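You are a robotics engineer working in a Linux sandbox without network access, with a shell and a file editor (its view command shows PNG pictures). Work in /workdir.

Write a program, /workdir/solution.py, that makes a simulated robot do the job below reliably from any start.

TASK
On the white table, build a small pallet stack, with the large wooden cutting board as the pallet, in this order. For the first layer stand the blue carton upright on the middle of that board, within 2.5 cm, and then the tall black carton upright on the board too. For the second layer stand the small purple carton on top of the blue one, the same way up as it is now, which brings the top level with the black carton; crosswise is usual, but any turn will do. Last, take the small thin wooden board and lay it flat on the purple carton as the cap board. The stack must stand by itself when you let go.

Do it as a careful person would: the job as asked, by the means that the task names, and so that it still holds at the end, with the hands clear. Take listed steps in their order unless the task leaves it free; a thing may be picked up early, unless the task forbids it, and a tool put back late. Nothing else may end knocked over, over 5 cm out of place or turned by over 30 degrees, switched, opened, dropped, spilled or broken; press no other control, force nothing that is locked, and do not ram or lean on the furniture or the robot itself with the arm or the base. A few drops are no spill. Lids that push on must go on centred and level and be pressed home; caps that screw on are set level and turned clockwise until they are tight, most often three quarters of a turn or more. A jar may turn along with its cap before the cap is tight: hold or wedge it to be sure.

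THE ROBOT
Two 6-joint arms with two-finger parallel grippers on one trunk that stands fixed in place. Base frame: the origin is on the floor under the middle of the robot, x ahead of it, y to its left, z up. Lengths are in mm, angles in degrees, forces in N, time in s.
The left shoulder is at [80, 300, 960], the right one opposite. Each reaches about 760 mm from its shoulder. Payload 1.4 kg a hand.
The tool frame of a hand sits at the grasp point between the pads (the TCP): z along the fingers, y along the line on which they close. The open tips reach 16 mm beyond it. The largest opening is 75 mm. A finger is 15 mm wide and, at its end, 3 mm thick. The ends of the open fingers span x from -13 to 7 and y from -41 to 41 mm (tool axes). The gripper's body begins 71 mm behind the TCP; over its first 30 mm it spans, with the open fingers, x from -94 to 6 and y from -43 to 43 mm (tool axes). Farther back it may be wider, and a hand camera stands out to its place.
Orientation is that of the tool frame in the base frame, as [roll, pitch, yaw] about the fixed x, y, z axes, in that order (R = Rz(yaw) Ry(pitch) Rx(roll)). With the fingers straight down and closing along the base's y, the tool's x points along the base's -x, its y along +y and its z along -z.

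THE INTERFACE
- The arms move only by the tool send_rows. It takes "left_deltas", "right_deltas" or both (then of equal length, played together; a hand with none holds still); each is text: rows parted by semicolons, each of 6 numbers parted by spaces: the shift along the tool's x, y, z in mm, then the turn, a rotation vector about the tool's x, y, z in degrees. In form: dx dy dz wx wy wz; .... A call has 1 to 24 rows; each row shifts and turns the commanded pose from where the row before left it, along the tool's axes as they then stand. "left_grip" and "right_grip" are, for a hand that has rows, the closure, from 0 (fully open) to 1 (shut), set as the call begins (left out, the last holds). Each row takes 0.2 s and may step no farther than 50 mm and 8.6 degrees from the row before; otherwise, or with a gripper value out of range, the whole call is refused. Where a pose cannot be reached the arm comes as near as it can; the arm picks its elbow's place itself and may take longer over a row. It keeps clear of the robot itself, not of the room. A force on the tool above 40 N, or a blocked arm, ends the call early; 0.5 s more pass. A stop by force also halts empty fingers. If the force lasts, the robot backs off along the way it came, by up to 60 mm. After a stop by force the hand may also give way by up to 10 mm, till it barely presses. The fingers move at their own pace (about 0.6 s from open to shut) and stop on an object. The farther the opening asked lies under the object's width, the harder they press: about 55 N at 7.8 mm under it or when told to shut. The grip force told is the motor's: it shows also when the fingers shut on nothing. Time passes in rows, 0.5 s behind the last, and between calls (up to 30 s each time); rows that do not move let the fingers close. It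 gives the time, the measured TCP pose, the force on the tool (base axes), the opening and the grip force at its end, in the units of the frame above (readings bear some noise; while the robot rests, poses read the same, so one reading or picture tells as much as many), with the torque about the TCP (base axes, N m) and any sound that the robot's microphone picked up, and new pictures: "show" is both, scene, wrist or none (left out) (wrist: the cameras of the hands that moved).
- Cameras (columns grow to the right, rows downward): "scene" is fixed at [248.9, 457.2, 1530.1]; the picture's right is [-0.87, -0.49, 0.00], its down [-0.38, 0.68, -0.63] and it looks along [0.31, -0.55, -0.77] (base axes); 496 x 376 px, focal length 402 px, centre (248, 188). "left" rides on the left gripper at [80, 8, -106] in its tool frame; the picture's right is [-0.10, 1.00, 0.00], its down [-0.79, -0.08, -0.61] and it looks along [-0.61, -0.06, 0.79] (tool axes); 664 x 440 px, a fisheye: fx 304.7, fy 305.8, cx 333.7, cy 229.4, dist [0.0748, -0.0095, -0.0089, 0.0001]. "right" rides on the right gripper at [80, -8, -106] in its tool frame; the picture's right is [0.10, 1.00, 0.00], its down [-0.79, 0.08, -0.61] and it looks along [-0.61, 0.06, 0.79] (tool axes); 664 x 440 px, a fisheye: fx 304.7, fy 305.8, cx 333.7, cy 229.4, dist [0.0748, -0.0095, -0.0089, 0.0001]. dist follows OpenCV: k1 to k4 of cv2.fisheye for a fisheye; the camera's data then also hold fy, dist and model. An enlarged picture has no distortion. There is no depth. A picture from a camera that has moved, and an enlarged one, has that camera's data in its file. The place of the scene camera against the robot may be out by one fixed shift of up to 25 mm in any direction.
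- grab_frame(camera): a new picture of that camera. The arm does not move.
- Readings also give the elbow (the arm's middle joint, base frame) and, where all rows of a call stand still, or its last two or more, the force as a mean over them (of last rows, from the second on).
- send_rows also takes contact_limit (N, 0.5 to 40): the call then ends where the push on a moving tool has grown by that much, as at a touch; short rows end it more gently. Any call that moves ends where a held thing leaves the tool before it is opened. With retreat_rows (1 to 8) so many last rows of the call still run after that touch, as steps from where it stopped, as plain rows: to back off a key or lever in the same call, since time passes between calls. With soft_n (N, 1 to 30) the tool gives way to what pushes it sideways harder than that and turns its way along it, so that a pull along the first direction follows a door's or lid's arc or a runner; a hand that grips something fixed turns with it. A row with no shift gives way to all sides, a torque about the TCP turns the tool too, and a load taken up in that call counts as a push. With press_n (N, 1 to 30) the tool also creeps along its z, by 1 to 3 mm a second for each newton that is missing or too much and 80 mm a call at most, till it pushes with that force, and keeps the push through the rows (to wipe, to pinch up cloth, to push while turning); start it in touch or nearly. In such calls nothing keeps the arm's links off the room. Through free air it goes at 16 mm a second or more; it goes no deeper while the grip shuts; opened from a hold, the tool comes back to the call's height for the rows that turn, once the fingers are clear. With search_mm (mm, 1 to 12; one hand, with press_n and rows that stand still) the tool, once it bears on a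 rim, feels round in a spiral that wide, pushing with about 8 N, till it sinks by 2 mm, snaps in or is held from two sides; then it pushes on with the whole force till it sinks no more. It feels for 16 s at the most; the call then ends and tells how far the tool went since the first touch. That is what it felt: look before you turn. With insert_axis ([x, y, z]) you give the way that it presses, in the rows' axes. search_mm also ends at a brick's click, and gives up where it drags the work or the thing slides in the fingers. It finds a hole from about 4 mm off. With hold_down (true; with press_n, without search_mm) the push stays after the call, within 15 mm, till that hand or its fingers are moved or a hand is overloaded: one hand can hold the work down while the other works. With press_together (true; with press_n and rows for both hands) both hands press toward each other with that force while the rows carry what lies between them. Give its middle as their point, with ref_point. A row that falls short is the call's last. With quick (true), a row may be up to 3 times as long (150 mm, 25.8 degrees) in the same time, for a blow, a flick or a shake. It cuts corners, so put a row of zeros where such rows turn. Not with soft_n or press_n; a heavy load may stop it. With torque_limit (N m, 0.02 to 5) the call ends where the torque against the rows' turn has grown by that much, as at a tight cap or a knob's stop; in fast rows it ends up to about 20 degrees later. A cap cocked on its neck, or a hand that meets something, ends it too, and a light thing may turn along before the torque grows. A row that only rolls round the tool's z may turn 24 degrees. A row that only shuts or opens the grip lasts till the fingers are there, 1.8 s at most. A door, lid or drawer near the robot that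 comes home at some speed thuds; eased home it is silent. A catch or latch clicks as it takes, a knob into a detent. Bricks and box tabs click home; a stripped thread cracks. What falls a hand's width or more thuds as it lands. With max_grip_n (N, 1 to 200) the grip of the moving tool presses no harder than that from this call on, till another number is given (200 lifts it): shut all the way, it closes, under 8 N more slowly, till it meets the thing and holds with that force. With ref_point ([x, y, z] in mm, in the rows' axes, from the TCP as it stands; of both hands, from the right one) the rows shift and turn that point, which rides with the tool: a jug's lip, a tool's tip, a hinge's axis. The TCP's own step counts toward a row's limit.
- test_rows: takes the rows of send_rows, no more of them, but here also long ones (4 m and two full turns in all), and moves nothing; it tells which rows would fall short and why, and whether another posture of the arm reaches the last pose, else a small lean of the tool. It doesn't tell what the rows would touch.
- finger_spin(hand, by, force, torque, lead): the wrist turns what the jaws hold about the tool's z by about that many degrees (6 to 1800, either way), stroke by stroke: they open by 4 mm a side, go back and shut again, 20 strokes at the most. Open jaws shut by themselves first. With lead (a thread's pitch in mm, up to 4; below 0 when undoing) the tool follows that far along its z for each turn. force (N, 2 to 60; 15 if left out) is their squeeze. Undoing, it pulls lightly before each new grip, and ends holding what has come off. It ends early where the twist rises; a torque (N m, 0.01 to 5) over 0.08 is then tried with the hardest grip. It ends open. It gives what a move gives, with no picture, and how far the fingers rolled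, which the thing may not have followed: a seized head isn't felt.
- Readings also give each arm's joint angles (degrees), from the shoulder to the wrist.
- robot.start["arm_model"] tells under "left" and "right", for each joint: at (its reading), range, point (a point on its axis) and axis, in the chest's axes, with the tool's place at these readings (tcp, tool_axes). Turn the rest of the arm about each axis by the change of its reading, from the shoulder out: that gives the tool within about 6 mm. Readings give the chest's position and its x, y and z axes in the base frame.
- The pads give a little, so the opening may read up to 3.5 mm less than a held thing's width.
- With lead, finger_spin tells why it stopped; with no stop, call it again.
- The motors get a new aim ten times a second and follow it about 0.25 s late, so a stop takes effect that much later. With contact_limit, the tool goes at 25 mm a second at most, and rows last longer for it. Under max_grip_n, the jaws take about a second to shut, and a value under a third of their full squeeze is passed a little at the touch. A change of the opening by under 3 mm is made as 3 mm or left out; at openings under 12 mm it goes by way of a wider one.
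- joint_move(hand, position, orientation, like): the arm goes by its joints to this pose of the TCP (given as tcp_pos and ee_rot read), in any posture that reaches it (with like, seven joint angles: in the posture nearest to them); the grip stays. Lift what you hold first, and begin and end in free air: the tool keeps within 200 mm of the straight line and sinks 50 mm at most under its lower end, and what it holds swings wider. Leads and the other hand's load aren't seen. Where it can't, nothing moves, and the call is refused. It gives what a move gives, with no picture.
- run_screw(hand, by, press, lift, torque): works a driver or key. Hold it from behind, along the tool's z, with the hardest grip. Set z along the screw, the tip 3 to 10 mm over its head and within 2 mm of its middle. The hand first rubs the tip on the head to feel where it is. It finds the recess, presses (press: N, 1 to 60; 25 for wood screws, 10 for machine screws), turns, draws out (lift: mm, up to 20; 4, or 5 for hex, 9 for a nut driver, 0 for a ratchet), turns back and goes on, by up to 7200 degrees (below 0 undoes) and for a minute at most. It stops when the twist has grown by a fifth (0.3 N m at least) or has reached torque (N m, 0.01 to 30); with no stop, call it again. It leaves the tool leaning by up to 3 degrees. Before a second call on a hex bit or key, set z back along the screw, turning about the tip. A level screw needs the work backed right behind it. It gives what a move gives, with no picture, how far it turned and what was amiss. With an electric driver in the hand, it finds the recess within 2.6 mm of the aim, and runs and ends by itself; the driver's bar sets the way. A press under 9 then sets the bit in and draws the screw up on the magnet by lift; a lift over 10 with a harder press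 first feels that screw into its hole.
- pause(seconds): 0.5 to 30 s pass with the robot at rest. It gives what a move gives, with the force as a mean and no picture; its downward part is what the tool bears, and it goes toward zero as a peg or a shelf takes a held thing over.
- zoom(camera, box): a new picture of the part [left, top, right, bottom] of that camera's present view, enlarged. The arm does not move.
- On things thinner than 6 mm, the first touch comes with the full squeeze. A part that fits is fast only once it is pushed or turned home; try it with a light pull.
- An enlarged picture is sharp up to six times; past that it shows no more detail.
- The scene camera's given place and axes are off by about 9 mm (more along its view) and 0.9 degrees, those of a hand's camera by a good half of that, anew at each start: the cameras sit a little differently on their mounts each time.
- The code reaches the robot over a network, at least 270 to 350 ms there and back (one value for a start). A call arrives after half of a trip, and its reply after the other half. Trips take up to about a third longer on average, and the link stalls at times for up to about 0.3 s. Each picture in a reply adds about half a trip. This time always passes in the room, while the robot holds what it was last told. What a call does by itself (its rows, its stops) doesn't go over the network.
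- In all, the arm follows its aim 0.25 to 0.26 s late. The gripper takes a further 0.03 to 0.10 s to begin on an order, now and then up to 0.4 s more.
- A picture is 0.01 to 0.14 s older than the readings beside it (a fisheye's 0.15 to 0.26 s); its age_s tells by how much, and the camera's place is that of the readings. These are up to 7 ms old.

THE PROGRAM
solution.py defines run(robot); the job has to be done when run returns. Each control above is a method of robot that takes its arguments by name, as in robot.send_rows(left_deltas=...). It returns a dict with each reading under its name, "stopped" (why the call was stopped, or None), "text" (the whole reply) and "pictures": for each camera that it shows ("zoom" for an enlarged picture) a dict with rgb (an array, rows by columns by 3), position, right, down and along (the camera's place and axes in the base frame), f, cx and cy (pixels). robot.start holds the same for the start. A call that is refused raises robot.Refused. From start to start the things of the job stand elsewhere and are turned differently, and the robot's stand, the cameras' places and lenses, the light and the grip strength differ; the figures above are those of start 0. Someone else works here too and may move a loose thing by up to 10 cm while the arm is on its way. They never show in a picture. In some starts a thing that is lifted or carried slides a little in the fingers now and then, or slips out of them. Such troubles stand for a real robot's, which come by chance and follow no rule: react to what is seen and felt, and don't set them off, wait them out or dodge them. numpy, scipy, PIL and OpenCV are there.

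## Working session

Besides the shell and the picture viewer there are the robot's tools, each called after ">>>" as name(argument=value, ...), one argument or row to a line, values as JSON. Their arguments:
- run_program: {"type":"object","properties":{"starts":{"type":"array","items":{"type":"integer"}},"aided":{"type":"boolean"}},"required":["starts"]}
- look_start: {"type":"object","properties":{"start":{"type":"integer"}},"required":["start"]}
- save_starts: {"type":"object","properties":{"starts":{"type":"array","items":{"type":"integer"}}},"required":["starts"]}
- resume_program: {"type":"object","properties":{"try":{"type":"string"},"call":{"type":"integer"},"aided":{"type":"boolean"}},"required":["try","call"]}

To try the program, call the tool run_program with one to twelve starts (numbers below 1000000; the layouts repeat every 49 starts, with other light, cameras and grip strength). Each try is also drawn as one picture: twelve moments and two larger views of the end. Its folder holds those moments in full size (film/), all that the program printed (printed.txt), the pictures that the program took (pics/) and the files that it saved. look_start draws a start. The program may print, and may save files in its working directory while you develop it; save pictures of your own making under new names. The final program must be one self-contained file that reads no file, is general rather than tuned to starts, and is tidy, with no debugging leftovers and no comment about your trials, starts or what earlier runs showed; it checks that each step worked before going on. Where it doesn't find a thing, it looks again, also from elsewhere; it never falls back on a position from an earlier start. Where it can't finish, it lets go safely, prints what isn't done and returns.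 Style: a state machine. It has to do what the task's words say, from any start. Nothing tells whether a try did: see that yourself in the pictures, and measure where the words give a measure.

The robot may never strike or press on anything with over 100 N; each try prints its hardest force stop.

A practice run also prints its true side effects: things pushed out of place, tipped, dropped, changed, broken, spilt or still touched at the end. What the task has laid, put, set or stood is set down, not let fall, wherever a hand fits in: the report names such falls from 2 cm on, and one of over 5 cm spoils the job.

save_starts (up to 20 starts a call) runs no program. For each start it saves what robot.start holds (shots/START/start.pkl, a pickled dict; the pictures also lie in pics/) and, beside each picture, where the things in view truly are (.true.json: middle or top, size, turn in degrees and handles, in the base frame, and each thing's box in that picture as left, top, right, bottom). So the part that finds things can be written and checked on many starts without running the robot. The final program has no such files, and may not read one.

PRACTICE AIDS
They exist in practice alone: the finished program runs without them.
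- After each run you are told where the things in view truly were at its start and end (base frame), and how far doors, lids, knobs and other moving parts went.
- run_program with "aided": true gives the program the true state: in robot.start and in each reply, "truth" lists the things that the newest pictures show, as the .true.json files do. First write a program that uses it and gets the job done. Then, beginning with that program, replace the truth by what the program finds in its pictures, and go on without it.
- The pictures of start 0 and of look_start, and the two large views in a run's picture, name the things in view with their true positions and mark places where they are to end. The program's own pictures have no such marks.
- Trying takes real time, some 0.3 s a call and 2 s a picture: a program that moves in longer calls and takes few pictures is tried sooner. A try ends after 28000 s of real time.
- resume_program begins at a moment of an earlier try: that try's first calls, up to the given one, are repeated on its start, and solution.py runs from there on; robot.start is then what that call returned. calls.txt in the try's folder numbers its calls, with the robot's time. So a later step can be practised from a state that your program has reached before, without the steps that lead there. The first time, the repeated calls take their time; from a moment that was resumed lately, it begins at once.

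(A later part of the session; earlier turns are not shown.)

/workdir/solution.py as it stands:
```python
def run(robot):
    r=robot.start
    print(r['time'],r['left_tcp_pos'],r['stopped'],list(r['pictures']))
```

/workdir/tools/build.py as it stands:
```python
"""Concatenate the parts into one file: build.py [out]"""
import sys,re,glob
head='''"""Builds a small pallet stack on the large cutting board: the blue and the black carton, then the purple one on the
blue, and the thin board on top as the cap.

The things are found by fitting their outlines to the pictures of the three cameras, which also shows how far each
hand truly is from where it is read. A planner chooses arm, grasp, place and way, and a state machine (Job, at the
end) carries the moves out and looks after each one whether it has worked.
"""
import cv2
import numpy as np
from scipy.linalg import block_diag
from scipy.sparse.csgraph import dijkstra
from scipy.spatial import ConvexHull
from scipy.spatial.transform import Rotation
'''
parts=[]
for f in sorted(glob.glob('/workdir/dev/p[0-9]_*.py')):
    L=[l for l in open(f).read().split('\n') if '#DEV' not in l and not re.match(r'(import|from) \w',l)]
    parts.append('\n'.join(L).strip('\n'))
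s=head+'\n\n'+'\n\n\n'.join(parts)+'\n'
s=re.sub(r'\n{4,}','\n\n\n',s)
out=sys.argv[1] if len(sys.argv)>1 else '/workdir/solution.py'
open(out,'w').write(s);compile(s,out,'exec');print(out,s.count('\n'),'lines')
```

```bash
cd /workdir && cat dev/p1*.py dev/p2*.py
```

```text
import numpy as np
import cv2
from scipy.linalg import block_diag
from scipy.spatial import ConvexHull
from scipy.spatial.transform import Rotation

# ---------------------------------------------------------------- poses (4 x 4, mm and degrees)

UP = np.array([0.0, 0.0, 1.0])


def turn(axis, degrees):
    """Rotation about axis 0, 1 or 2; for an array of angles, one matrix each."""
    a = np.radians(degrees)
    i, j = (axis + 1) % 3, (axis + 2) % 3
    R = np.zeros(np.shape(a) + (3, 3))
    R[..., axis, axis] = 1
    R[..., i, i] = R[..., j, j] = np.cos(a)
    R[..., j, i] = np.sin(a)
    R[..., i, j] = -np.sin(a)
    return R


def pose(R=np.eye(3), p=(0, 0, 0)):
    T = np.zeros(np.broadcast_shapes(np.shape(R)[:-2], np.shape(p)[:-1]) + (4, 4))
    T[..., :3, :3], T[..., :3, 3], T[..., 3, 3] = R, p, 1
    return T


def inverse(T):
    R = np.swapaxes(T[..., :3, :3], -1, -2)
    return pose(R, -(R @ T[..., :3, 3:])[..., 0])


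def carry(T, points):
    return points @ np.swapaxes(T[..., :3, :3], -1, -2) + T[..., None, :3, 3]


def shifted(T, d):
    return pose(T[..., :3, :3], T[..., :3, 3] + d)


def nudged(T, twist):
    """T shifted by twist[:3] and turned about its own origin by twist[3:], in the outer axes."""
    return pose(Rotation.from_rotvec(twist[3:], degrees=True).as_matrix() @ T[:3, :3], T[:3, 3] + twist[:3])


def twist_between(A, B):
    """The twist that nudges A into B."""
    return np.r_[B[:3, 3] - A[:3, 3], Rotation.from_matrix(B[:3, :3] @ A[:3, :3].T).as_rotvec(degrees=True)]


def apart(A, B):
    """Distance and angle between two poses."""
    t = twist_between(A, B)
    return np.linalg.norm(t[:3]), np.linalg.norm(t[3:])


def yaw_of(T):
    return np.degrees(np.arctan2(T[1, 0] - T[0, 1], T[0, 0] + T[1, 1]))


def lean_of(T):
    return np.degrees(np.arccos(np.clip(T[2, 2], -1, 1)))


def levelled(T, pivot):
    """T tipped about a point till its most nearly upright axis is upright."""
    axis = np.abs(T[2, :3]).argmax()
    tip = np.cross(T[:3, axis] * np.sign(T[2, axis]), UP)
    R = Rotation.from_rotvec(unit(tip) * np.arcsin(min(np.linalg.norm(tip), 1))).as_matrix()
    return pose(R, pivot - R @ pivot) @ T


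def unit(v):
    return v / np.maximum(np.linalg.norm(v, axis=-1, keepdims=True), 1e-9)


def grid(*axes):
    return np.stack(np.meshgrid(*axes, indexing="ij"), -1).reshape(-1, len(axes)).astype(float)


# ---------------------------------------------------------------- the shapes of things

class Solid:
    """A convex solid: its corners, its face planes, and its edges with the two faces at each."""

    def __init__(self, corners):
        hull = ConvexHull(corners)
        self.corners = hull.points[hull.vertices]
        self.planes, face = np.unique(hull.equations.round(5) + 0.0, axis=0, return_inverse=True)
        edges = [(np.delete(tri, k), (face[i], face[j])) for i, tri in enumerate(hull.simplices)
                 for k, j in enumerate(hull.neighbors[i]) if face[i] < face[j]]
        self.edge_ends = hull.points[np.array([e[0] for e in edges])]
        self.edge_faces = np.array([e[1] for e in edges])
        self.half = np.abs(self.corners).max(0)
        self.roof, self.round = None, False

    def distance(self, x, y, z):
        """The signed distance of points from the box or cylinder round the solid, less the parts above its roof."""
        if self.round:
            x, y = np.hypot(x, y), 0 * y
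        a, b, c = (np.abs(v) - float(h) for v, h in zip((x, y, z), self.half))
        outside = np.sqrt(np.maximum(a, 0) ** 2 + np.maximum(b, 0) ** 2 + np.maximum(c, 0) ** 2)
        d = outside + np.minimum(np.maximum(np.maximum(a, b), c), 0)
        return d if self.roof is None else np.maximum(d, (z - self.half[2] + self.roof * np.abs(y)) / np.hypot(1, self.roof))

    def skin(self):
        """Points on the faces of that box, closer together on its edges."""
        steps = [np.linspace(-h, h, 2 * int(h / 26 + 1) + 1) for h in self.half]
        fine = [np.linspace(-h, h, int(h / 5) + 2) for h in self.half]
        faces, edges = grid(*steps), grid(*fine)
        return np.r_[faces[(np.abs(faces) == self.half).sum(1) == 1], edges[(np.abs(edges) == self.half).sum(1) >= 2]]

    def outline(self, eye, step):
        """Points on the outline as seen from eye, about step radians apart, with their edges' directions."""
        facing = self.planes[:, :3] @ eye + self.planes[:, 3] > 0
        ends = self.edge_ends[facing[self.edge_faces[:, 0]] != facing[self.edge_faces[:, 1]]]
        points, directions = [np.zeros((0, 3))], [np.zeros((0, 3))]
        for a, b in ends:
            u, v = unit(a - eye), unit(b - eye)
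            n = int(np.arccos(np.clip(u @ v, -1, 1)) / step + 0.4)
            t = (np.arange(n) + 0.5) / max(n, 1)
            wa, wb = (1 - t) / np.linalg.norm(a - eye), t / np.linalg.norm(b - eye)
            points.append((wa[:, None] * a + wb[:, None] * b) / (wa + wb)[:, None])
            d = unit(b - a)
            directions.append(np.tile(d * np.sign(np.cross(u, d) @ (self.corners.mean(0) - eye)), (n, 1)))
        return np.concatenate(points), np.concatenate(directions)

    def entry(self, eye, rays):
        """Where eye + t * ray enters the solid (inf where it misses)."""
        speed = rays @ self.planes[:, :3].T
        speed[np.abs(speed) < 1e-9] = 1e-9
        t = -(self.planes[:, :3] @ eye + self.planes[:, 3]) / speed
        near = np.where(speed < 0, t, 0).max(1)
        return np.where(near < np.where(speed > 0, t, np.inf).min(1), near, np.inf)


def mirrored(points):
    """The points with their mirror images in x and in y."""
    return np.concatenate([np.array(points, float) * [i, j, 1] for i in (1, -1) for j in (1, -1)])


def block(x, y, z):
    return Solid(mirrored([(x / 2, y / 2, z / 2), (x / 2, y / 2, -z / 2)]))


def board(x, y, z, corner, bevel):
    return Solid(mirrored([(x / 2 - corner + (corner - inset) * np.cos(a), y / 2 - corner + (corner - inset) * np.sin(a), h)
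                           for inset, h in ((bevel, z / 2), (0, z / 2 - bevel), (0, bevel - z / 2), (bevel, -z / 2))
                           for a in np.radians([0, 30, 60, 90])]))


def gabled(x, y, z, roof, bevel):
    solid = Solid(mirrored([(x / 2 - along, w, h) for along, inset in ((0, bevel), (bevel, 0)) for w, h in
                            ((y / 2 - inset, -z / 2 + inset + 0.8), (y / 2 - inset, z / 2 - roof - inset / 2),
                             (0, z / 2 - inset))]))
    solid.half, solid.roof = np.array([x, y, z]) / 2, 2 * roof / y
    return solid


def cylinder(diameter, bottom, top):
    solid = Solid([turn(2, angle) @ (diameter / 2, 0, h) for angle in range(0, 360, 15) for h in (bottom, top)])
    solid.round = True
    return solid


def label(diameter, bottom, top):
    """A label round a tin, less its upper rim, whose far half the tin hides."""
    solid = cylinder(diameter, bottom, top)
    seen = solid.edge_ends[..., 2].min(1) < top
    solid.edge_ends, solid.edge_faces = solid.edge_ends[seen], solid.edge_faces[seen]
    return solid


SHAPES = {
    "table": block(500, 700, 1),
    "pallet": board(280, 200, 14, 12, 1.5),
    "blue": block(90, 50, 130),
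    "black": gabled(70, 60, 205, 18.5, 2.0),
    "purple": block(100, 40, 70),
    "cap": block(190, 132, 10),
    "tin": cylinder(84, -60, 60),
}
from p1_geometry import *  #DEV


# ---------------------------------------------------------------- the arms

SIDES = {"left": 1.0, "right": -1.0}
UPPER_ARM, FOREARM, WRIST_LINK, ELBOW_BEND = 264.0, 252.25, 74.0, 13.76
WRIST = np.array([-44.0, 0.0, -166.3])          # where the last two axes cross, in the tool frame
JOINT_LOW = np.array([-100.0, -88.0, ELBOW_BEND, -88.0, 8.0, -118.0])
JOINT_HIGH = np.array([100.0, 118.0, 165.0, 88.0, 172.0, 118.0])
FINGERS_DOWN = np.diag([-1.0, 1.0, -1.0])
FULL_OPENING = 75.0


def other(side):
    return "left" if side == "right" else "right"


def shoulder_axis(side):
    return np.array([60.0, 300.0 * SIDES[side], 960.0])


def tool_axes(heading, tilt, roll=0.0):
    """Fingers down, then rolled, tilted forward and headed."""
    return turn(2, heading) @ turn(1, -np.asarray(tilt, float)) @ turn(2, roll) @ FINGERS_DOWN


def skeleton(side, q):
    """For joint angles q (..., 6): the tool pose, and shoulder, elbow, wrist joint, wrist and wrist motor."""
    s = SIDES[side]
    swing = turn(2, -s * q[..., 0])
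    pitch = q[..., 1] + q[..., 2] + q[..., 3]
    points = [shoulder_axis(side) + 20 * swing[..., 0]]
    for length, angle in ((UPPER_ARM, q[..., 1]), (FOREARM, q[..., 1] + q[..., 2] - ELBOW_BEND), (WRIST_LINK, pitch)):
        points.append(points[-1] + length * (swing @ turn(1, angle))[..., 2])
    link = swing @ turn(1, pitch - 180)
    R = link @ turn(0, s * (q[..., 4] - 90)) @ turn(2, s * q[..., 5]) @ FINGERS_DOWN
    return pose(R, points[-1] - R @ WRIST), np.stack(points + [points[-1] + 65 * link[..., 0]], -2)


def joints_for(side, T):
    """Joint angles for tool poses T; NaN where the wrist is out of reach."""
    s = SIDES[side]
    W = T[..., :3, 3] + T[..., :3, :3] @ WRIST - shoulder_axis(side)
    heading = np.degrees(np.arctan2(W[..., 1], W[..., 0]))
    M = turn(2, -heading) @ T[..., :3, :3] @ FINGERS_DOWN
    pitch = np.arctan2(M[..., 0, 2], M[..., 2, 2]) + np.pi
    r = np.hypot(W[..., 0], W[..., 1]) - 20 - WRIST_LINK * np.sin(pitch)
    h = W[..., 2] - WRIST_LINK * np.cos(pitch)
    k = (r * r + h * h - UPPER_ARM ** 2 - FOREARM ** 2) / (2 * UPPER_ARM * FOREARM)
    bend = np.arccos(np.where(np.abs(k) <= 1, k, np.nan))
    lift = np.degrees(np.arctan2(r, h) - np.arctan2(FOREARM * np.sin(bend), UPPER_ARM + FOREARM * k))
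    elbow = np.degrees(bend) + ELBOW_BEND
    return np.stack([-s * heading, lift, elbow, np.degrees(pitch) - lift - elbow,
                     90 + s * np.degrees(np.arcsin(np.clip(-M[..., 1, 2], -1, 1))),
                     s * np.degrees(np.arctan2(M[..., 1, 0], M[..., 1, 1]))], -1)


def joint_room(q):
    """Degrees left to the nearest joint limit."""
    return np.nan_to_num(np.minimum(q - JOINT_LOW, JOINT_HIGH - q).min(-1), nan=-99.0)


def elbow_room(q):
    """Degrees left till the arm is so nearly straight that its own friction reads as a great force."""
    return np.nan_to_num(q[..., 2] - ELBOW_BEND - 11, nan=-99.0)


def arm_balls(points):
    """The arm's links, from the points of skeleton(), as balls: centres and radii."""
    links = ((0, 1, 8, 42), (1, 2, 8, 42), (2, 3, 3, 38), (3, 4, 3, 42))
    centres = [points[..., a, None, :] + (points[..., b, None, :] - points[..., a, None, :]) * np.linspace(0, 1, n)[:, None]
               for a, b, n, _ in links]
    return np.concatenate(centres, -2), np.concatenate([np.full(n, r) for _, _, n, r in links])


def finger_points(opening, s):
    """Points on one finger's inner and outer face (tool frame)."""
    rows = ((16, -7, 3), (5, -16, 5), (-6, -26, 6), (-17, -37, 8), (-27, -47, 12), (-37, -60, 17),
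            (-46, -76, 21), (-54, -95, 25), (-71, -95, 25))
    return np.array([(x, s * (opening / 2 + y), z) for z, back, thick in rows for y in (0, thick)
                     for x in np.linspace(back, 7, int((7 - back) / 15) + 2)])


def hand_balls(opening):
    """The gripper with its camera as balls (tool frame): the fingers' skin first, then the rest."""
    fingers = np.concatenate([finger_points(opening, s) for s in (1, -1)])
    rest = [(*p, 13) for p in grid(np.linspace(-82, -6, 5), np.linspace(-33, 33, 5), [-77])]
    rest += [(-44, 0, z, 31) for z in (-105, -130, -155, -180)] + [(-82, 0, -102, 18)]
    rest += [(x, 0, -121, 12) for x in np.linspace(-5, 67, 7)] + [(84, 0, -118, 22)]
    balls = np.concatenate([np.c_[fingers, np.zeros(len(fingers))], rest])
    return balls[:, :3], balls[:, 3]


def hand_solids(opening):
    """The gripper as convex solids (tool frame), for what it hides from a camera."""
    fingers = [finger_points(opening, s) for s in (1, -1)]
    parts = [f[keep] for f in fingers for keep in (f[:, 2] >= -17, (f[:, 2] <= -17) & (f[:, 0] >= -61), f[:, 2] <= -37)]
    parts += [grid((-95, 7), (-46, 46), (-63, -92)), grid((-74, -14), (-30, 30), (-92, -200))]
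    return [Solid(p) for p in parts]


class OpenJaws:
    """The outline that the open gripper shows its own camera (tool frame)."""

    OUTER = [(7, 1.5, 16), (7, 2.9, 10), (7, 4.2, 2), (7, 5.8, -8), (7, 8.9, -18), (7, 13.3, -28), (7, 17.4, -38),
             (7, 20.8, -46), (7, 22.8, -52)]
    INNER = [(-49.6, 2.9, -28), (-38.1, 1.7, -18), (-28.8, 1.1, -8), (-19.7, 0.4, 2), (-12.5, 0.4, 10), (-7, 0.3, 16)]

    def __init__(self, side):
        lines = [((np.array(line) + [0, FULL_OPENING / 2, 0]) * [1, s, 1])[::s]
                 for line in (self.OUTER, self.INNER) for s in (1, -1)]
        for z, ys in ((-63.5, np.linspace(4, 21, 4)), (-73.4, -np.linspace(7, 21, 4))):
            lines.append(grid([7], np.sort(SIDES[side] * ys), [z]))
        a, b = np.concatenate([line[:-1] for line in lines]), np.concatenate([line[1:] for line in lines])
        self.points = np.concatenate([a + t * (b - a) for t in (0.17, 0.5, 0.83)])
        self.directions = np.tile(unit(b - a), (3, 1))

    def outline(self, eye, step):
        return self.points, self.directions


# What the cameras go by: the tin's red label, and else the whole shapes.
LOOKS = {**SHAPES, "tin": label(83, -57, 36), **{side: OpenJaws(side) for side in SIDES}}
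```

```bash
cd /workdir && python3 tools/build.py && cat dev/p3*.py
```

```text
/workdir/solution.py 2090 lines
from p2_robot import *  #DEV


# ---------------------------------------------------------------- cameras and colours

COLOUR = {"table": "white", "pallet": "wood", "cap": "wood", "tin": "red", "blue": "blue", "purple": "purple", "black": "black",
          "left": "black", "right": "black"}
CARTONS = ("blue", "black", "purple")
TABLE_TOP = 760.0


class Frame:
    """A pose under estimation: in the base frame or on a parent, with its prior and that prior's spread."""

    def __init__(self, T, parent=None):
        self.T, self.parent = T, parent
        self.expect(np.zeros(6))

    def expect(self, spread, T=None):
        self.T = self.T if T is None else T
        spread = np.array(spread, float)
        self.prior, self.covariance = self.T, spread if spread.ndim == 2 else np.diag(np.maximum(spread, 1e-3) ** 2)
        return self

    def world(self):
        return self.T if self.parent is None else self.parent.world() @ self.T

    def lineage(self):
        return [self] + (self.parent.lineage() if self.parent else [])

    def motion(self, X):
        """How world points X riding on this frame move with its twist: (n, 3, 6)."""
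        A = np.eye(3) if self.parent is None else self.parent.world()[:3, :3]
        spin = np.radians(np.cross(A.T[None], (X - self.world()[:3, 3])[:, None])).transpose(0, 2, 1)
        return np.concatenate([np.broadcast_to(A, spin.shape), spin], 2)


def camera_pose(picture):
    R = np.stack([picture["right"], picture["down"], picture["along"]], 1)
    return pose(Rotation.from_matrix(R).as_matrix(), picture["position"])


def above(x, level, softness):
    return 0.5 + 0.5 * np.tanh((x - level) / (2 * softness))


def pick(image, uv):
    """The image's values at the pixel places uv (..., 2), interpolated."""
    flat = np.asarray(uv, np.float32).reshape(-1, 2)
    padded = np.resize(flat, (-(-max(len(flat), 1) // 1024), 1024, 2))
    values = cv2.remap(image, padded, None, cv2.INTER_LINEAR, borderMode=cv2.BORDER_REPLICATE)
    return values.reshape((-1,) + image.shape[2:])[:len(flat)].reshape(uv.shape[:-1] + image.shape[2:])


class View:
    """One picture, with the frame of its camera."""

    def __init__(self, picture, camera):
        self.camera = camera
        self.rgb = cv2.GaussianBlur(np.asarray(picture["rgb"], np.float32), (0, 0), 0.7)
        self.focal = np.array([picture["f"], picture.get("fy", picture["f"])], float)
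        self.centre = np.array([picture["cx"], picture["cy"]], float)
        self.size = np.array(self.rgb.shape[1::-1])
        self.angles = self.radii = None
        if picture.get("model") == "fisheye":
            self.angles = np.linspace(0, 1.45, 300)
            self.radii = self.angles * np.polyval(np.r_[picture["dist"][::-1], 1], self.angles ** 2)
        self.robot_depth = np.full(self.rgb.shape[:2], 1e5, np.float32)
        self.colours = {}

    def eye(self):
        return self.camera.world()[:3, 3]

    def pixels(self, C):
        """Pixel places of points in the camera's axes; far outside the picture for those it can't see."""
        if self.angles is None:
            scale = 1 / np.maximum(C[..., 2], 1e-3)
        else:
            r = np.maximum(np.hypot(C[..., 0], C[..., 1]), 1e-6)
            scale = np.interp(np.arctan2(r, C[..., 2]), self.angles, self.radii, right=50.0) / r
        return np.clip(C[..., :2] * scale[..., None] * self.focal + self.centre, -2e4, 2e4)

    def project(self, X):
        T = self.camera.world()
        return self.pixels((X - T[:3, 3]) @ T[:3, :3])

    def rays(self, uv):
        """Unit rays (base frame) through pixel places."""
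        m = (uv - self.centre) / self.focal
        r = np.maximum(np.linalg.norm(m, axis=-1, keepdims=True), 1e-9)
        angle = np.arctan(r) if self.angles is None else np.interp(r, self.radii, self.angles)
        return np.concatenate([m / r * np.sin(angle), np.cos(angle)], -1) @ self.camera.world()[:3, :3].T

    def inside(self, uv, margin=3):
        ok = ((uv > margin) & (uv < self.size - 1 - margin)).all(-1)
        if self.angles is not None:
            ok &= np.linalg.norm((uv - self.centre) / self.focal, axis=-1) < 1.1
        return ok

    def sparse_pixels(self, step):
        return grid(np.arange(step / 2, self.size[1], step), np.arange(step / 2, self.size[0], step))[:, ::-1]

    def tint(self):
        """The camera's colour cast, from where the white table is expected."""
        uv = self.sparse_pixels(4)
        rays, eye = self.rays(uv), self.eye()
        hit = eye + rays * ((TABLE_TOP - eye[2]) / np.minimum(rays[:, 2:], -1e-6))
        zone = (np.abs(hit[:, 0] - 600) < 250) & (np.abs(hit[:, 1] + 50) < 380)
        c = pick(self.rgb, uv[zone])
        c = c[c[:, 2] > 0.7 * np.percentile(c[:, 2], 80)] + 1
        unclipped = c[c.max(1) < 250]
        c = unclipped if len(unclipped) > 40 else c
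        cool = c[:, 2] / c[:, 0]
        return np.median((c / c[:, 2:])[cool >= np.percentile(cool, 30)], 0)

    def balance(self, tint):
        """Maps of how well each pixel fits each colour."""
        white = tint * max(np.percentile((self.rgb / tint).min(2), 92), 110)
        L = np.log((self.rgb / white.astype(np.float32)) + 0.03)
        red, blue, light = L[..., 0] - L[..., 1], L[..., 2] - L[..., 1], L[..., 1]
        grey = 1 - above(np.hypot(red, blue), 0.2, 0.03)
        self.colours = {
            "blue": above(blue - red, 0.33, 0.05) * above(-red, 0.04, 0.03),
            "purple": above(red + blue, 0.28, 0.05) * above(np.minimum(red, blue), 0.05, 0.025),
            "red": above(red, 0.58, 0.07),
            "wood": above(red - blue, 0.28, 0.035) * above(light, -1.35, 0.1) * above(-red, -0.42, 0.04) * above(-blue, 0.1, 0.03),
            "black": above(-light, 0.95, 0.12) * np.maximum(grey, above(-light, 2.2, 0.1)),
            "dark": above(-light, 0.55, 0.1) * above(blue - red, -0.3, 0.04),
            "white": np.clip(1 + light / 0.6, 0, 1) * grey,
            "light": light}
        return self

    def mask_robot(self, solids, balls):
        """Note how far off the robot is in each pixel: solids are (Solid, pose) pairs, balls (centres, radii)."""
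        uv = self.sparse_pixels(4)
        rays, eye = self.rays(uv), self.eye()
        depth = np.full(len(uv), 1e5)
        for solid, T in solids:
            depth = np.minimum(depth, solid.entry(carry(inverse(T), eye[None])[0], rays @ T[:3, :3]))
        for centre, radius in zip(*balls):
            along = rays @ (centre - eye)
            hit = (along > 0) & (np.sum((centre - eye) ** 2) - along ** 2 < radius ** 2)
            depth[hit] = np.minimum(depth[hit], along[hit] - radius)
        coarse = depth.reshape(-1, len(np.arange(2, self.size[0], 4))).astype(np.float32)
        self.robot_depth = cv2.resize(cv2.erode(coarse, np.ones((3, 3))), tuple(self.size), interpolation=cv2.INTER_NEAREST)
        return self

    def clear(self, name, X, uv, things):
        """Which of these points of a thing are in plain sight, and not in front of something of the same colour."""
        eye = self.eye()
        distance = np.linalg.norm(X - eye, axis=-1)
        ok = self.inside(uv) & (pick(self.robot_depth, uv.round()) > (1e4 if name == "black" else distance))
        for n, frame in things.items():
            if n not in (name, "table") and ok.any():
                T = frame.world()
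                entry = SHAPES[n].entry(carry(inverse(T), eye[None])[0], (X[ok] - eye) @ T[:3, :3])
                ok[ok] = entry > (1e3 if COLOUR[n] == COLOUR[name] else 0.99)
        return ok

    def outline(self, name, T, spacing):
        """Points on the outline of a thing at pose T, about spacing pixels apart, and the way outward at each."""
        P, D = LOOKS[name].outline(carry(inverse(T), self.eye()[None])[0], spacing / self.focal[0])
        X = carry(T, P)
        return X, unit(np.cross(D @ T[:3, :3].T, X - self.eye()))


# ---------------------------------------------------------------- fitting shapes to pictures

def find_edges(view, name, things, reach):
    """Along a thing's expected outline: the points, their pixel normals, how far off its edge lies, and how surely."""
    X, out = view.outline(name, things[name].world(), 10 if name == "table" else 5)
    uv = view.project(X)
    normal = unit(view.project(X + 0.1 * out) - uv)
    slack = min(reach, 3) * out * np.linalg.norm(X - view.eye(), axis=1, keepdims=True) / view.focal[0]
    ok = view.clear(name, X + slack, view.project(X + slack), things) & view.clear(name, X - slack, view.project(X - slack), things)
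    X, uv, normal = X[ok], uv[ok], normal[ok]
    if not len(X):
        return X, normal, np.zeros(0), np.zeros(0)
    steps = np.arange(-reach - 4, reach + 5.0)
    lines = (uv[:, None, None] + steps[:, None, None] * normal[:, None, None]
             + np.array([-1.5, 0, 1.5])[:, None] * (normal @ [[0, 1], [-1, 0]])[:, None, None])
    n = 2 * reach + 1

    def beside(colour, way):
        member = pick(view.colours[colour], lines).mean(2)
        return sum(member[:, 4 + way * k:4 + way * k + n] for k in (2, 3, 4)) / 3

    colour = pick(view.rgb, lines).mean(2)
    slope = np.linalg.norm(colour[:, 2:] - colour[:, :-2], axis=2)
    sharp = np.maximum(slope[:, 3:-3] - 0.5 * (slope[:, 1:-5] + slope[:, 5:-1]), 0)         # the rims of shadows are soft
    likely = np.clip((beside(COLOUR[name], -1) - beside(COLOUR[name], 1) - 0.2) / 0.3, 0, 1)
    if name in CARTONS:
        likely = np.maximum(likely, 0.6 * beside("dark", -1) * (1 - (name != "black") * beside(COLOUR[name], 1)))
    if name == "black":                                                                      # near wood it takes on its hue
        inner, outer = beside("light", -1), beside("light", 1)
        likely = np.maximum(likely, 0.8 * above(-inner, 1.1, 0.1) * above(outer - inner, 0.3, 0.06))
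    weight = likely * np.clip((sharp - 2) / 7, 0, 1) * view.inside(lines[:, 4:-4, 1])
    best = (weight * sharp ** 0.5 * np.exp(-0.5 * (steps[4:-4] / reach) ** 2)).argmax(1)
    rows = np.arange(len(X))
    a, b, c = (slope[rows, best + 3 + k] for k in (-1, 0, 1))
    return X, normal, steps[best + 4] + np.clip(0.5 * (a - c) / np.minimum(a - 2 * b + c, -1e-3), -0.7, 0.7), weight[rows, best]


def pixel_gradient(view, X, normal):
    """How far each point moves along its pixel normal for a millimetre along each base axis."""
    return np.einsum("nkp,np->nk", view.project(X[:, None] + 0.1 * np.eye(3)) - view.project(X)[:, None], normal) / 0.1


def fit(views, things, free, reaches=(12, 8, 5, 3, 3), names=None):
    """Move the free frames so that the things' outlines meet the edges in the views. Gives each one's information."""
    column = {frame: 6 * i for i, frame in enumerate(free)}
    stiffness = block_diag(*[np.linalg.inv(f.covariance) for f in free])
    for reach in reaches:
        blocks, offsets, weights = [np.zeros((0, len(stiffness)))], [np.zeros(0)], [np.zeros(0)]
        for view in views:
            for name in names or things:
                X, normal, offset, weight = find_edges(view, name, things, reach)
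                gradient = pixel_gradient(view, X, normal)
                J = np.zeros((len(X), len(stiffness)))
                for frames, sign in ((things[name].lineage(), 1), (view.camera.lineage(), -1)):
                    for frame in frames:
                        if frame in column:
                            J[:, column[frame]:column[frame] + 6] += sign * np.einsum("nk,nkj->nj", gradient, frame.motion(X))
                blocks.append(J)
                offsets.append(offset)
                weights.append(weight * (0.4 if name == "table" else 1))
        J, offset, weight = np.concatenate(blocks), np.concatenate(offsets), np.concatenate(weights)
        pull = stiffness @ np.concatenate([twist_between(f.T, f.prior) for f in free])
        step = np.zeros(len(stiffness))
        for scale in (0.8, 0.5, 0.35, 0.3):
            w = weight / (1 + ((offset - J @ step) / (scale * reach)) ** 2) ** 2 / (0.4 * reach) ** 2
            H = J.T @ (J * w[:, None]) + stiffness
            step = np.linalg.solve(H, J.T @ (w * offset) + pull)
        for frame, i in column.items():
            frame.T = nudged(frame.T, step[i:i + 6])
    return {frame: H[i:i + 6, i:i + 6] for frame, i in column.items()}


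def agreement(views, name, things, across=None):
    """How many outline points of a thing should show in the views, and at how many an edge is really there.
    With across, only the edges count that lie across this direction."""
    expected = found = 0
    for view in views:
        X, normal, offset, weight = find_edges(view, name, things, 4)
        counted = np.ones(len(X), bool) if across is None else np.abs(unit(pixel_gradient(view, X, normal)) @ across) > 0.3
        expected, found = expected + counted.sum(), found + weight[counted & (np.abs(offset) < 1.8)].sum()
    return expected, found


# ---------------------------------------------------------------- coarse search

def probes(view, name, T, spacing, width):
    """Points on a thing's outline, with the step (width mm, or 3 pixels at least) to just outside it."""
    distance = np.linalg.norm(T[:3, 3] - view.eye())
    X, out = view.outline(name, T, spacing * view.focal[0] / distance)
    depth = np.linalg.norm(X - view.eye(), axis=1, keepdims=True)
    return X, out * np.maximum(width, 3 * depth / view.focal[0])


def evidence(view, name, inner, outer, valid):
    """For pairs of pixel places: up to 1 where the thing's colour ends between them, below 0 where it is missing."""
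    member = view.colours[COLOUR[name]]
    within, beyond = pick(member, inner), pick(member, outer)
    return (within * (1 - beyond) - 0.6 * (1 - within)) * (valid & view.inside(inner) & view.inside(outer))


def scan(views, name, things, T, shifts, width):
    """The evidence for a thing at pose T under each of the shifts."""
    total = np.zeros(len(shifts))
    for view in views:
        X, out = probes(view, name, T, 14, width)
        if len(X):
            X = X + shifts[:, None]
            inner = view.project(X - out)
            valid = view.clear(name, X - out, inner, things)
            total += evidence(view, name, inner, view.project(X + out), valid).sum(1)
    return total


def shows(views, name, centre, radius):
    """Whether any view has the thing's colour near this place."""
    X = centre + grid(*[np.linspace(-radius, radius, 7)] * 2, [-20, 0, 20])
    return any((pick(v.colours[COLOUR[name]], v.project(X)) * v.inside(v.project(X)) > 0.5).sum() >= 2 for v in views)


def search(views, name, things, starts):
    """The pose with the best evidence for a thing within 50 mm of any of these; None if there is hardly any."""
    coarse = grid(*[np.arange(-43.75, 50, 12.5)] * 2, [0])
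    found = []
    for T in starts:
        scores = scan(views, name, {}, T, coarse, 9)
        found.append((scores.max(), shifted(T, coarse[scores.argmax()])))
    fine = grid(*[np.arange(-12, 13, 4)] * 2, [0])
    best = (3, None)
    for _, T in sorted(found, key=lambda f: -f[0])[:10]:
        for angle in (0, -7, 7):
            turned = nudged(T, np.array([0, 0, 0, 0, 0, angle]))
            scores = scan(views, name, things, turned, fine, 5)
            best = max(best, (scores.max(), shifted(turned, fine[scores.argmax()])), key=lambda f: f[0])
    return best[1]


def realign(view, things, frame, degrees):
    """Turn the frame that carries the view's camera, by up to so many degrees, till the things match the picture."""
    centre, limit = np.zeros(3), degrees
    for width in (10, 5):
        turns = centre + grid(*[np.linspace(-limit, limit, 9)] * 3)
        R = Rotation.from_rotvec(turns, degrees=True).as_matrix()
        pivot = frame.world()[:3, 3]
        cameras = inverse(pose(R, pivot - R @ pivot) @ view.camera.world())
        total = -2.0 * np.sum(turns ** 2, 1) / degrees ** 2
        for name, thing in things.items():
            X, out = probes(view, name, thing.world(), 40 if name == "table" else 14, width)
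            keep = view.inside(view.project(X), -40)
            if keep.any() and frame not in thing.lineage():
                X, out = X[keep], out[keep]
                inner, outer = view.pixels(carry(cameras, X - out)), view.pixels(carry(cameras, X + out))
                valid = view.clear(name, X, view.project(X), things) & (pick(view.robot_depth, inner.round()) > 1e4)
                total += evidence(view, name, inner, outer, valid).sum(1)
        centre, limit = turns[total.argmax()], limit / 3
    frame.T = nudged(frame.T, np.r_[0, 0, 0, centre])


def calibrate_mount(views, side, mount):
    """Where a hand's camera really sits, from how its open fingers show in these views."""
    jaws = {side: Frame(np.eye(4))}
    camera = Frame(mount).expect([5, 4, 5, 0.3, 0.3, 0.3])
    shifts = grid(*[np.arange(-13.5, 14, 1.5)] * 3)
    total = -0.02 * np.sum(shifts ** 2, 1)
    for view in views:
        view.camera = camera
        X, out = view.outline(side, np.eye(4), 5)
        X = X - shifts[:, None]
        total += evidence(view, side, view.project(X - 1.5 * out), view.project(X + 1.5 * out), True).sum(1)
    camera.T = shifted(camera.T, shifts[total.argmax()])
    fit(views, jaws, [camera], (8, 5, 4, 3))
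    return camera.T
```

```bash
cd /workdir && cat dev/p4*.py
```

```text
from p3_vision import *  #DEV


# ---------------------------------------------------------------- moving an arm

STILL = "0 0 0 0 0 0"


class Stopped(Exception):
    """The robot ended a move early."""


class Arm:
    """One arm: what it was told, what it reads, and how its true pose differs from the reading."""

    # The errors: joint offsets, a twist of the arm's base, one of its tool, and one there that changes with posture.
    SPREAD = np.repeat([0.6, 2.4, 8.0, 0.7, 0.85, 0.25, 1.9, 0.25], 3)
    DRAG = np.array([0.22, 0.82, 0.34, 0.3, 0.33, 0.28])     # how far friction holds each joint behind its command
    GIVE = np.array([0.0, 0.42, 0.44, 2.9, 2.9, 2.5])        # and how far each gives, in degrees for a N m

    def __init__(self, side, reply):
        self.side = side
        self.read(reply)
        self.restart()
        self.weight, self.borne, self.load_middle = 0.0, 0.0, np.zeros((1, 3))
        self.adrift = False             # whether a stop has left the robot's aim unknown
        self.errors, self.covariance, self.seen_at = np.zeros(24), np.diag(self.SPREAD ** 2), self.q
        self.mount = inverse(self.reading) @ camera_pose(reply["pictures"][side])
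        self.tint = None

    def read(self, reply):
        R = Rotation.from_euler("xyz", reply[self.side + "_ee_rot"], degrees=True).as_matrix()
        self.reading = pose(R, reply[self.side + "_tcp_pos"])
        self.q = joints_for(self.side, self.reading)
        if np.isnan(self.q).any():
            self.q = np.delete(np.array(reply[self.side + "_joint angles"], float), 2)
        self.opening = float(reply[self.side + "_opening"])

    def restart(self):
        """Count rows from the present pose."""
        self.command, self.due, self.way, self.surplus = self.reading, None, np.zeros(6), np.zeros(6)

    def bear(self, weight, middle=None):
        """In the course of the next move, come to make up for this weight (N) at this point of the tool frame."""
        self.weight, self.due, self.surplus = weight, None, np.zeros(6)
        if middle is not None:
            self.load_middle = middle[None]

    def drag(self, q):
        """The shoulder's friction grows with the reach."""
        return self.DRAG * [1, np.linalg.norm((skeleton(self.side, q)[1][3] - shoulder_axis(self.side))[:2]) / 500, 1, 1, 1, 1]

    def sag(self, q, weight):
        heights = carry(skeleton(self.side, q + np.eye(7, 6))[0], self.load_middle)[:, 0, 2]
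        return self.GIVE * weight * np.degrees(heights[:6] - heights[6]) / 1000

    def corrections(self, errors):
        pivot = pose(p=shoulder_axis(self.side))
        return nudged(pivot, errors[6:12]) @ inverse(pivot), nudged(np.eye(4), errors[12:18] + errors[18:])

    def place(self, q, errors=None):
        """The true tool pose and points of the arm at the joint readings q."""
        errors = self.errors if errors is None else errors
        base, tool = self.corrections(errors)
        T, points = skeleton(self.side, q + errors[:6])
        return base @ T @ tool, carry(base, points)

    def hand(self):
        return self.place(self.q)[0]

    def joints(self, T):
        """The joint readings that truly put the tool at T."""
        base, tool = self.corrections(self.errors)
        return joints_for(self.side, inverse(base) @ T @ inverse(tool)) - self.errors[:6]

    def sensitivity(self, q):
        T = self.place(q)[0]
        return np.stack([twist_between(T, self.place(q, self.errors + 0.01 * e)[0]) for e in np.eye(24)], 1) / 0.01

    def fade(self, q):
        """Forget the posture's share of the error, the more the farther the arm has gone since it was last seen."""
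        keep = np.r_[np.ones(18), np.full(6, np.exp(-0.005 - np.linalg.norm(q - self.seen_at) / 40))]
        self.errors = self.errors * keep
        self.covariance = self.covariance * np.outer(keep, keep) + np.diag((1 - keep ** 2) * self.SPREAD ** 2)
        self.seen_at = q

    def expected_frame(self):
        """The hand's frame, as far as it is known before a picture is fitted."""
        self.fade(self.q)
        H = self.sensitivity(self.q)
        return Frame(self.hand()).expect(H @ self.covariance @ H.T)

    def learn(self, q, frame, information):
        """Take in what a fit found for the hand's frame at the joint readings q."""
        self.fade(q)
        stiffness = np.linalg.inv(frame.covariance)
        seen = information - stiffness
        start, gain = self.errors, np.linalg.inv(self.covariance)
        for _ in range(2):
            H = self.sensitivity(q)
            miss = twist_between(self.place(q)[0], frame.T) + H @ (self.errors - start)
            self.covariance = np.linalg.inv(gain + H.T @ seen @ H)
            self.errors = start + self.covariance @ H.T @ (seen @ miss + stiffness @ twist_between(frame.prior, frame.T))

    def rows(self, path):
        """The rows along a joint path. Each joint is led by its drag, its sag, and by what it has lately trailed beyond
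        these; that surplus counts the less the farther the joint goes, and little once it turns back."""
        surplus = self.surplus if self.due is None else np.clip(self.surplus + 0.85 * (self.due - self.q), -2, 2)
        last, former_way, lines, self.due = self.q, self.way, [], path[-1]
        weights, self.borne = np.linspace(self.borne, self.weight, len(path) + 1)[1:], self.weight
        for q, weight in zip(path, weights):
            moving = np.abs(q - last) > 0.22
            self.way, last = np.where(moving, np.sign(q - last), self.way), np.where(moving, q, last)
            self.surplus = surplus * np.where(self.way == former_way, 0.55 + 0.45 * np.exp(-np.abs(q - self.q)), 0.25)
            told = np.clip(q + self.drag(q) * self.way + self.sag(q, weight) + self.surplus, JOINT_LOW + 0.5, JOINT_HIGH - 0.5)
            start, T = self.command, skeleton(self.side, told)[0]
            count = int(np.max(np.divide(apart(start, T), (48, 8.2)))) + 1
            for share in np.arange(1, count + 1) / count:
                before, self.command = self.command, nudged(start, share * twist_between(start, T))
                lines.append(" ".join("%.3f" % v for v in twist_between(np.eye(4), inverse(before) @ self.command)))
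        return lines


def paced(side, path, speed):
    """A dense joint path as calls of rows that begin and end gently; speed is the most mm in a row."""
    T = skeleton(side, path)[0]
    turns = Rotation.from_matrix(np.swapaxes(T[:-1, :3, :3], 1, 2) @ T[1:, :3, :3]).magnitude()
    steps = np.max([np.linalg.norm(np.diff(T[:, :3, 3], axis=0), axis=1), 5.5 * np.degrees(turns),
                    4.5 * np.abs(np.diff(path, axis=0)).max(1)], 0)
    along = np.r_[0, np.cumsum(steps + 1e-6)]
    count = int(along[-1] / speed * np.pi / 2) + 2
    calls = -(-count // 20)
    ease = 0.5 - 0.5 * np.cos(np.linspace(0, np.pi, -(-count // calls) + 1)[1:])
    return [np.stack([np.interp((k + ease) * along[-1] / calls, along, joint) for joint in path.T], 1) for k in range(calls)]


class Body:
    """The robot, with both its arms."""

    def __init__(self, robot):
        self.robot = robot
        self.arms = {side: Arm(side, robot.start) for side in SIDES}
        self.latest = None              # the arm that moved last, and where its hand came from

    def send(self, **arguments):
        reply = self.robot.send_rows(**arguments)
        for arm in self.arms.values():
            arm.read(reply)
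            if reply["stopped"] and arm.side + "_deltas" in arguments:
                arm.restart()
                arm.adrift = True
        if reply["stopped"]:
            raise Stopped(reply["stopped"])
        return reply

    def anchor(self, arm):
        """Set the robot's aim to where the arm is, so that rows count from a known pose again."""
        T, arm.adrift = skeleton(arm.side, arm.q + arm.sag(arm.q, arm.weight))[0], False
        arm.bear(arm.weight)
        try:
            reply = self.robot.joint_move(hand=arm.side, position=T[:3, 3].tolist(), like=np.insert(arm.q, 2, 0).tolist(),
                                          orientation=Rotation.from_matrix(T[:3, :3]).as_euler("xyz", degrees=True).tolist())
        except self.robot.Refused:
            return
        arm.read(reply)
        arm.restart()
        if not reply["stopped"]:
            arm.command, arm.borne = T, arm.weight

    def follow(self, arm, path, speed):
        """Move along a dense joint path. The joints are soft, so one that falls behind has met something."""
        if joint_room(path[1:]).min() < -2:
            raise Stopped("out of reach")
        self.latest = arm, arm.hand()
        if arm.adrift:
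            self.anchor(arm)
        for call in paced(arm.side, path, speed):
            rows = arm.rows(call)
            for first in range(0, len(rows), 24):
                self.send(**{arm.side + "_deltas": ";".join(rows[first:first + 24])})
            distance, angle = apart(arm.hand(), arm.place(call[-1])[0])
            NOTE(arm, call, distance, angle)  #DEV
            if distance > 25 or angle > 5:
                arm.adrift = True
                raise Stopped("the %s hand is held back" % arm.side)

    def line(self, arm, T, speed):
        """Move the tool straight to T."""
        start = arm.hand()
        way = twist_between(start, T)
        path = arm.joints(np.array([nudged(start, t * way) for t in np.linspace(0, 1, 15)]))
        self.follow(arm, np.r_[[arm.q], path[1:]], speed)

    def settle(self, arm, T, tolerance=2.0, tries=4):
        """Correct what the soft joints have left over. Gives how far the tool still is from T."""
        for _ in range(tries):
            distance, angle = apart(arm.hand(), T)
            if distance < tolerance and angle < 0.5 * tolerance:
                break
            self.line(arm, T, 10)
        return apart(arm.hand(), T)[0]

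    def back_off(self):
        """Take the hand that moved last a little way back."""
        if self.latest:
            arm, before = self.latest
            way = twist_between(arm.hand(), before)
            try:
                self.line(arm, nudged(arm.hand(), way * 25 / max(np.linalg.norm(way[:3]), 25)), 10)
            finally:
                self.latest = None

    def grip(self, arm, opening, force=200):
        """Move the fingers. Gives the force with which they press."""
        side = arm.side
        reply = self.send(**{side + "_deltas": ";".join([STILL] * 4), side + "_grip": 1 - opening / FULL_OPENING}, max_grip_n=force)
        return reply[side + "_grasp_force"]


NOTE = lambda *a: None  #DEV
```

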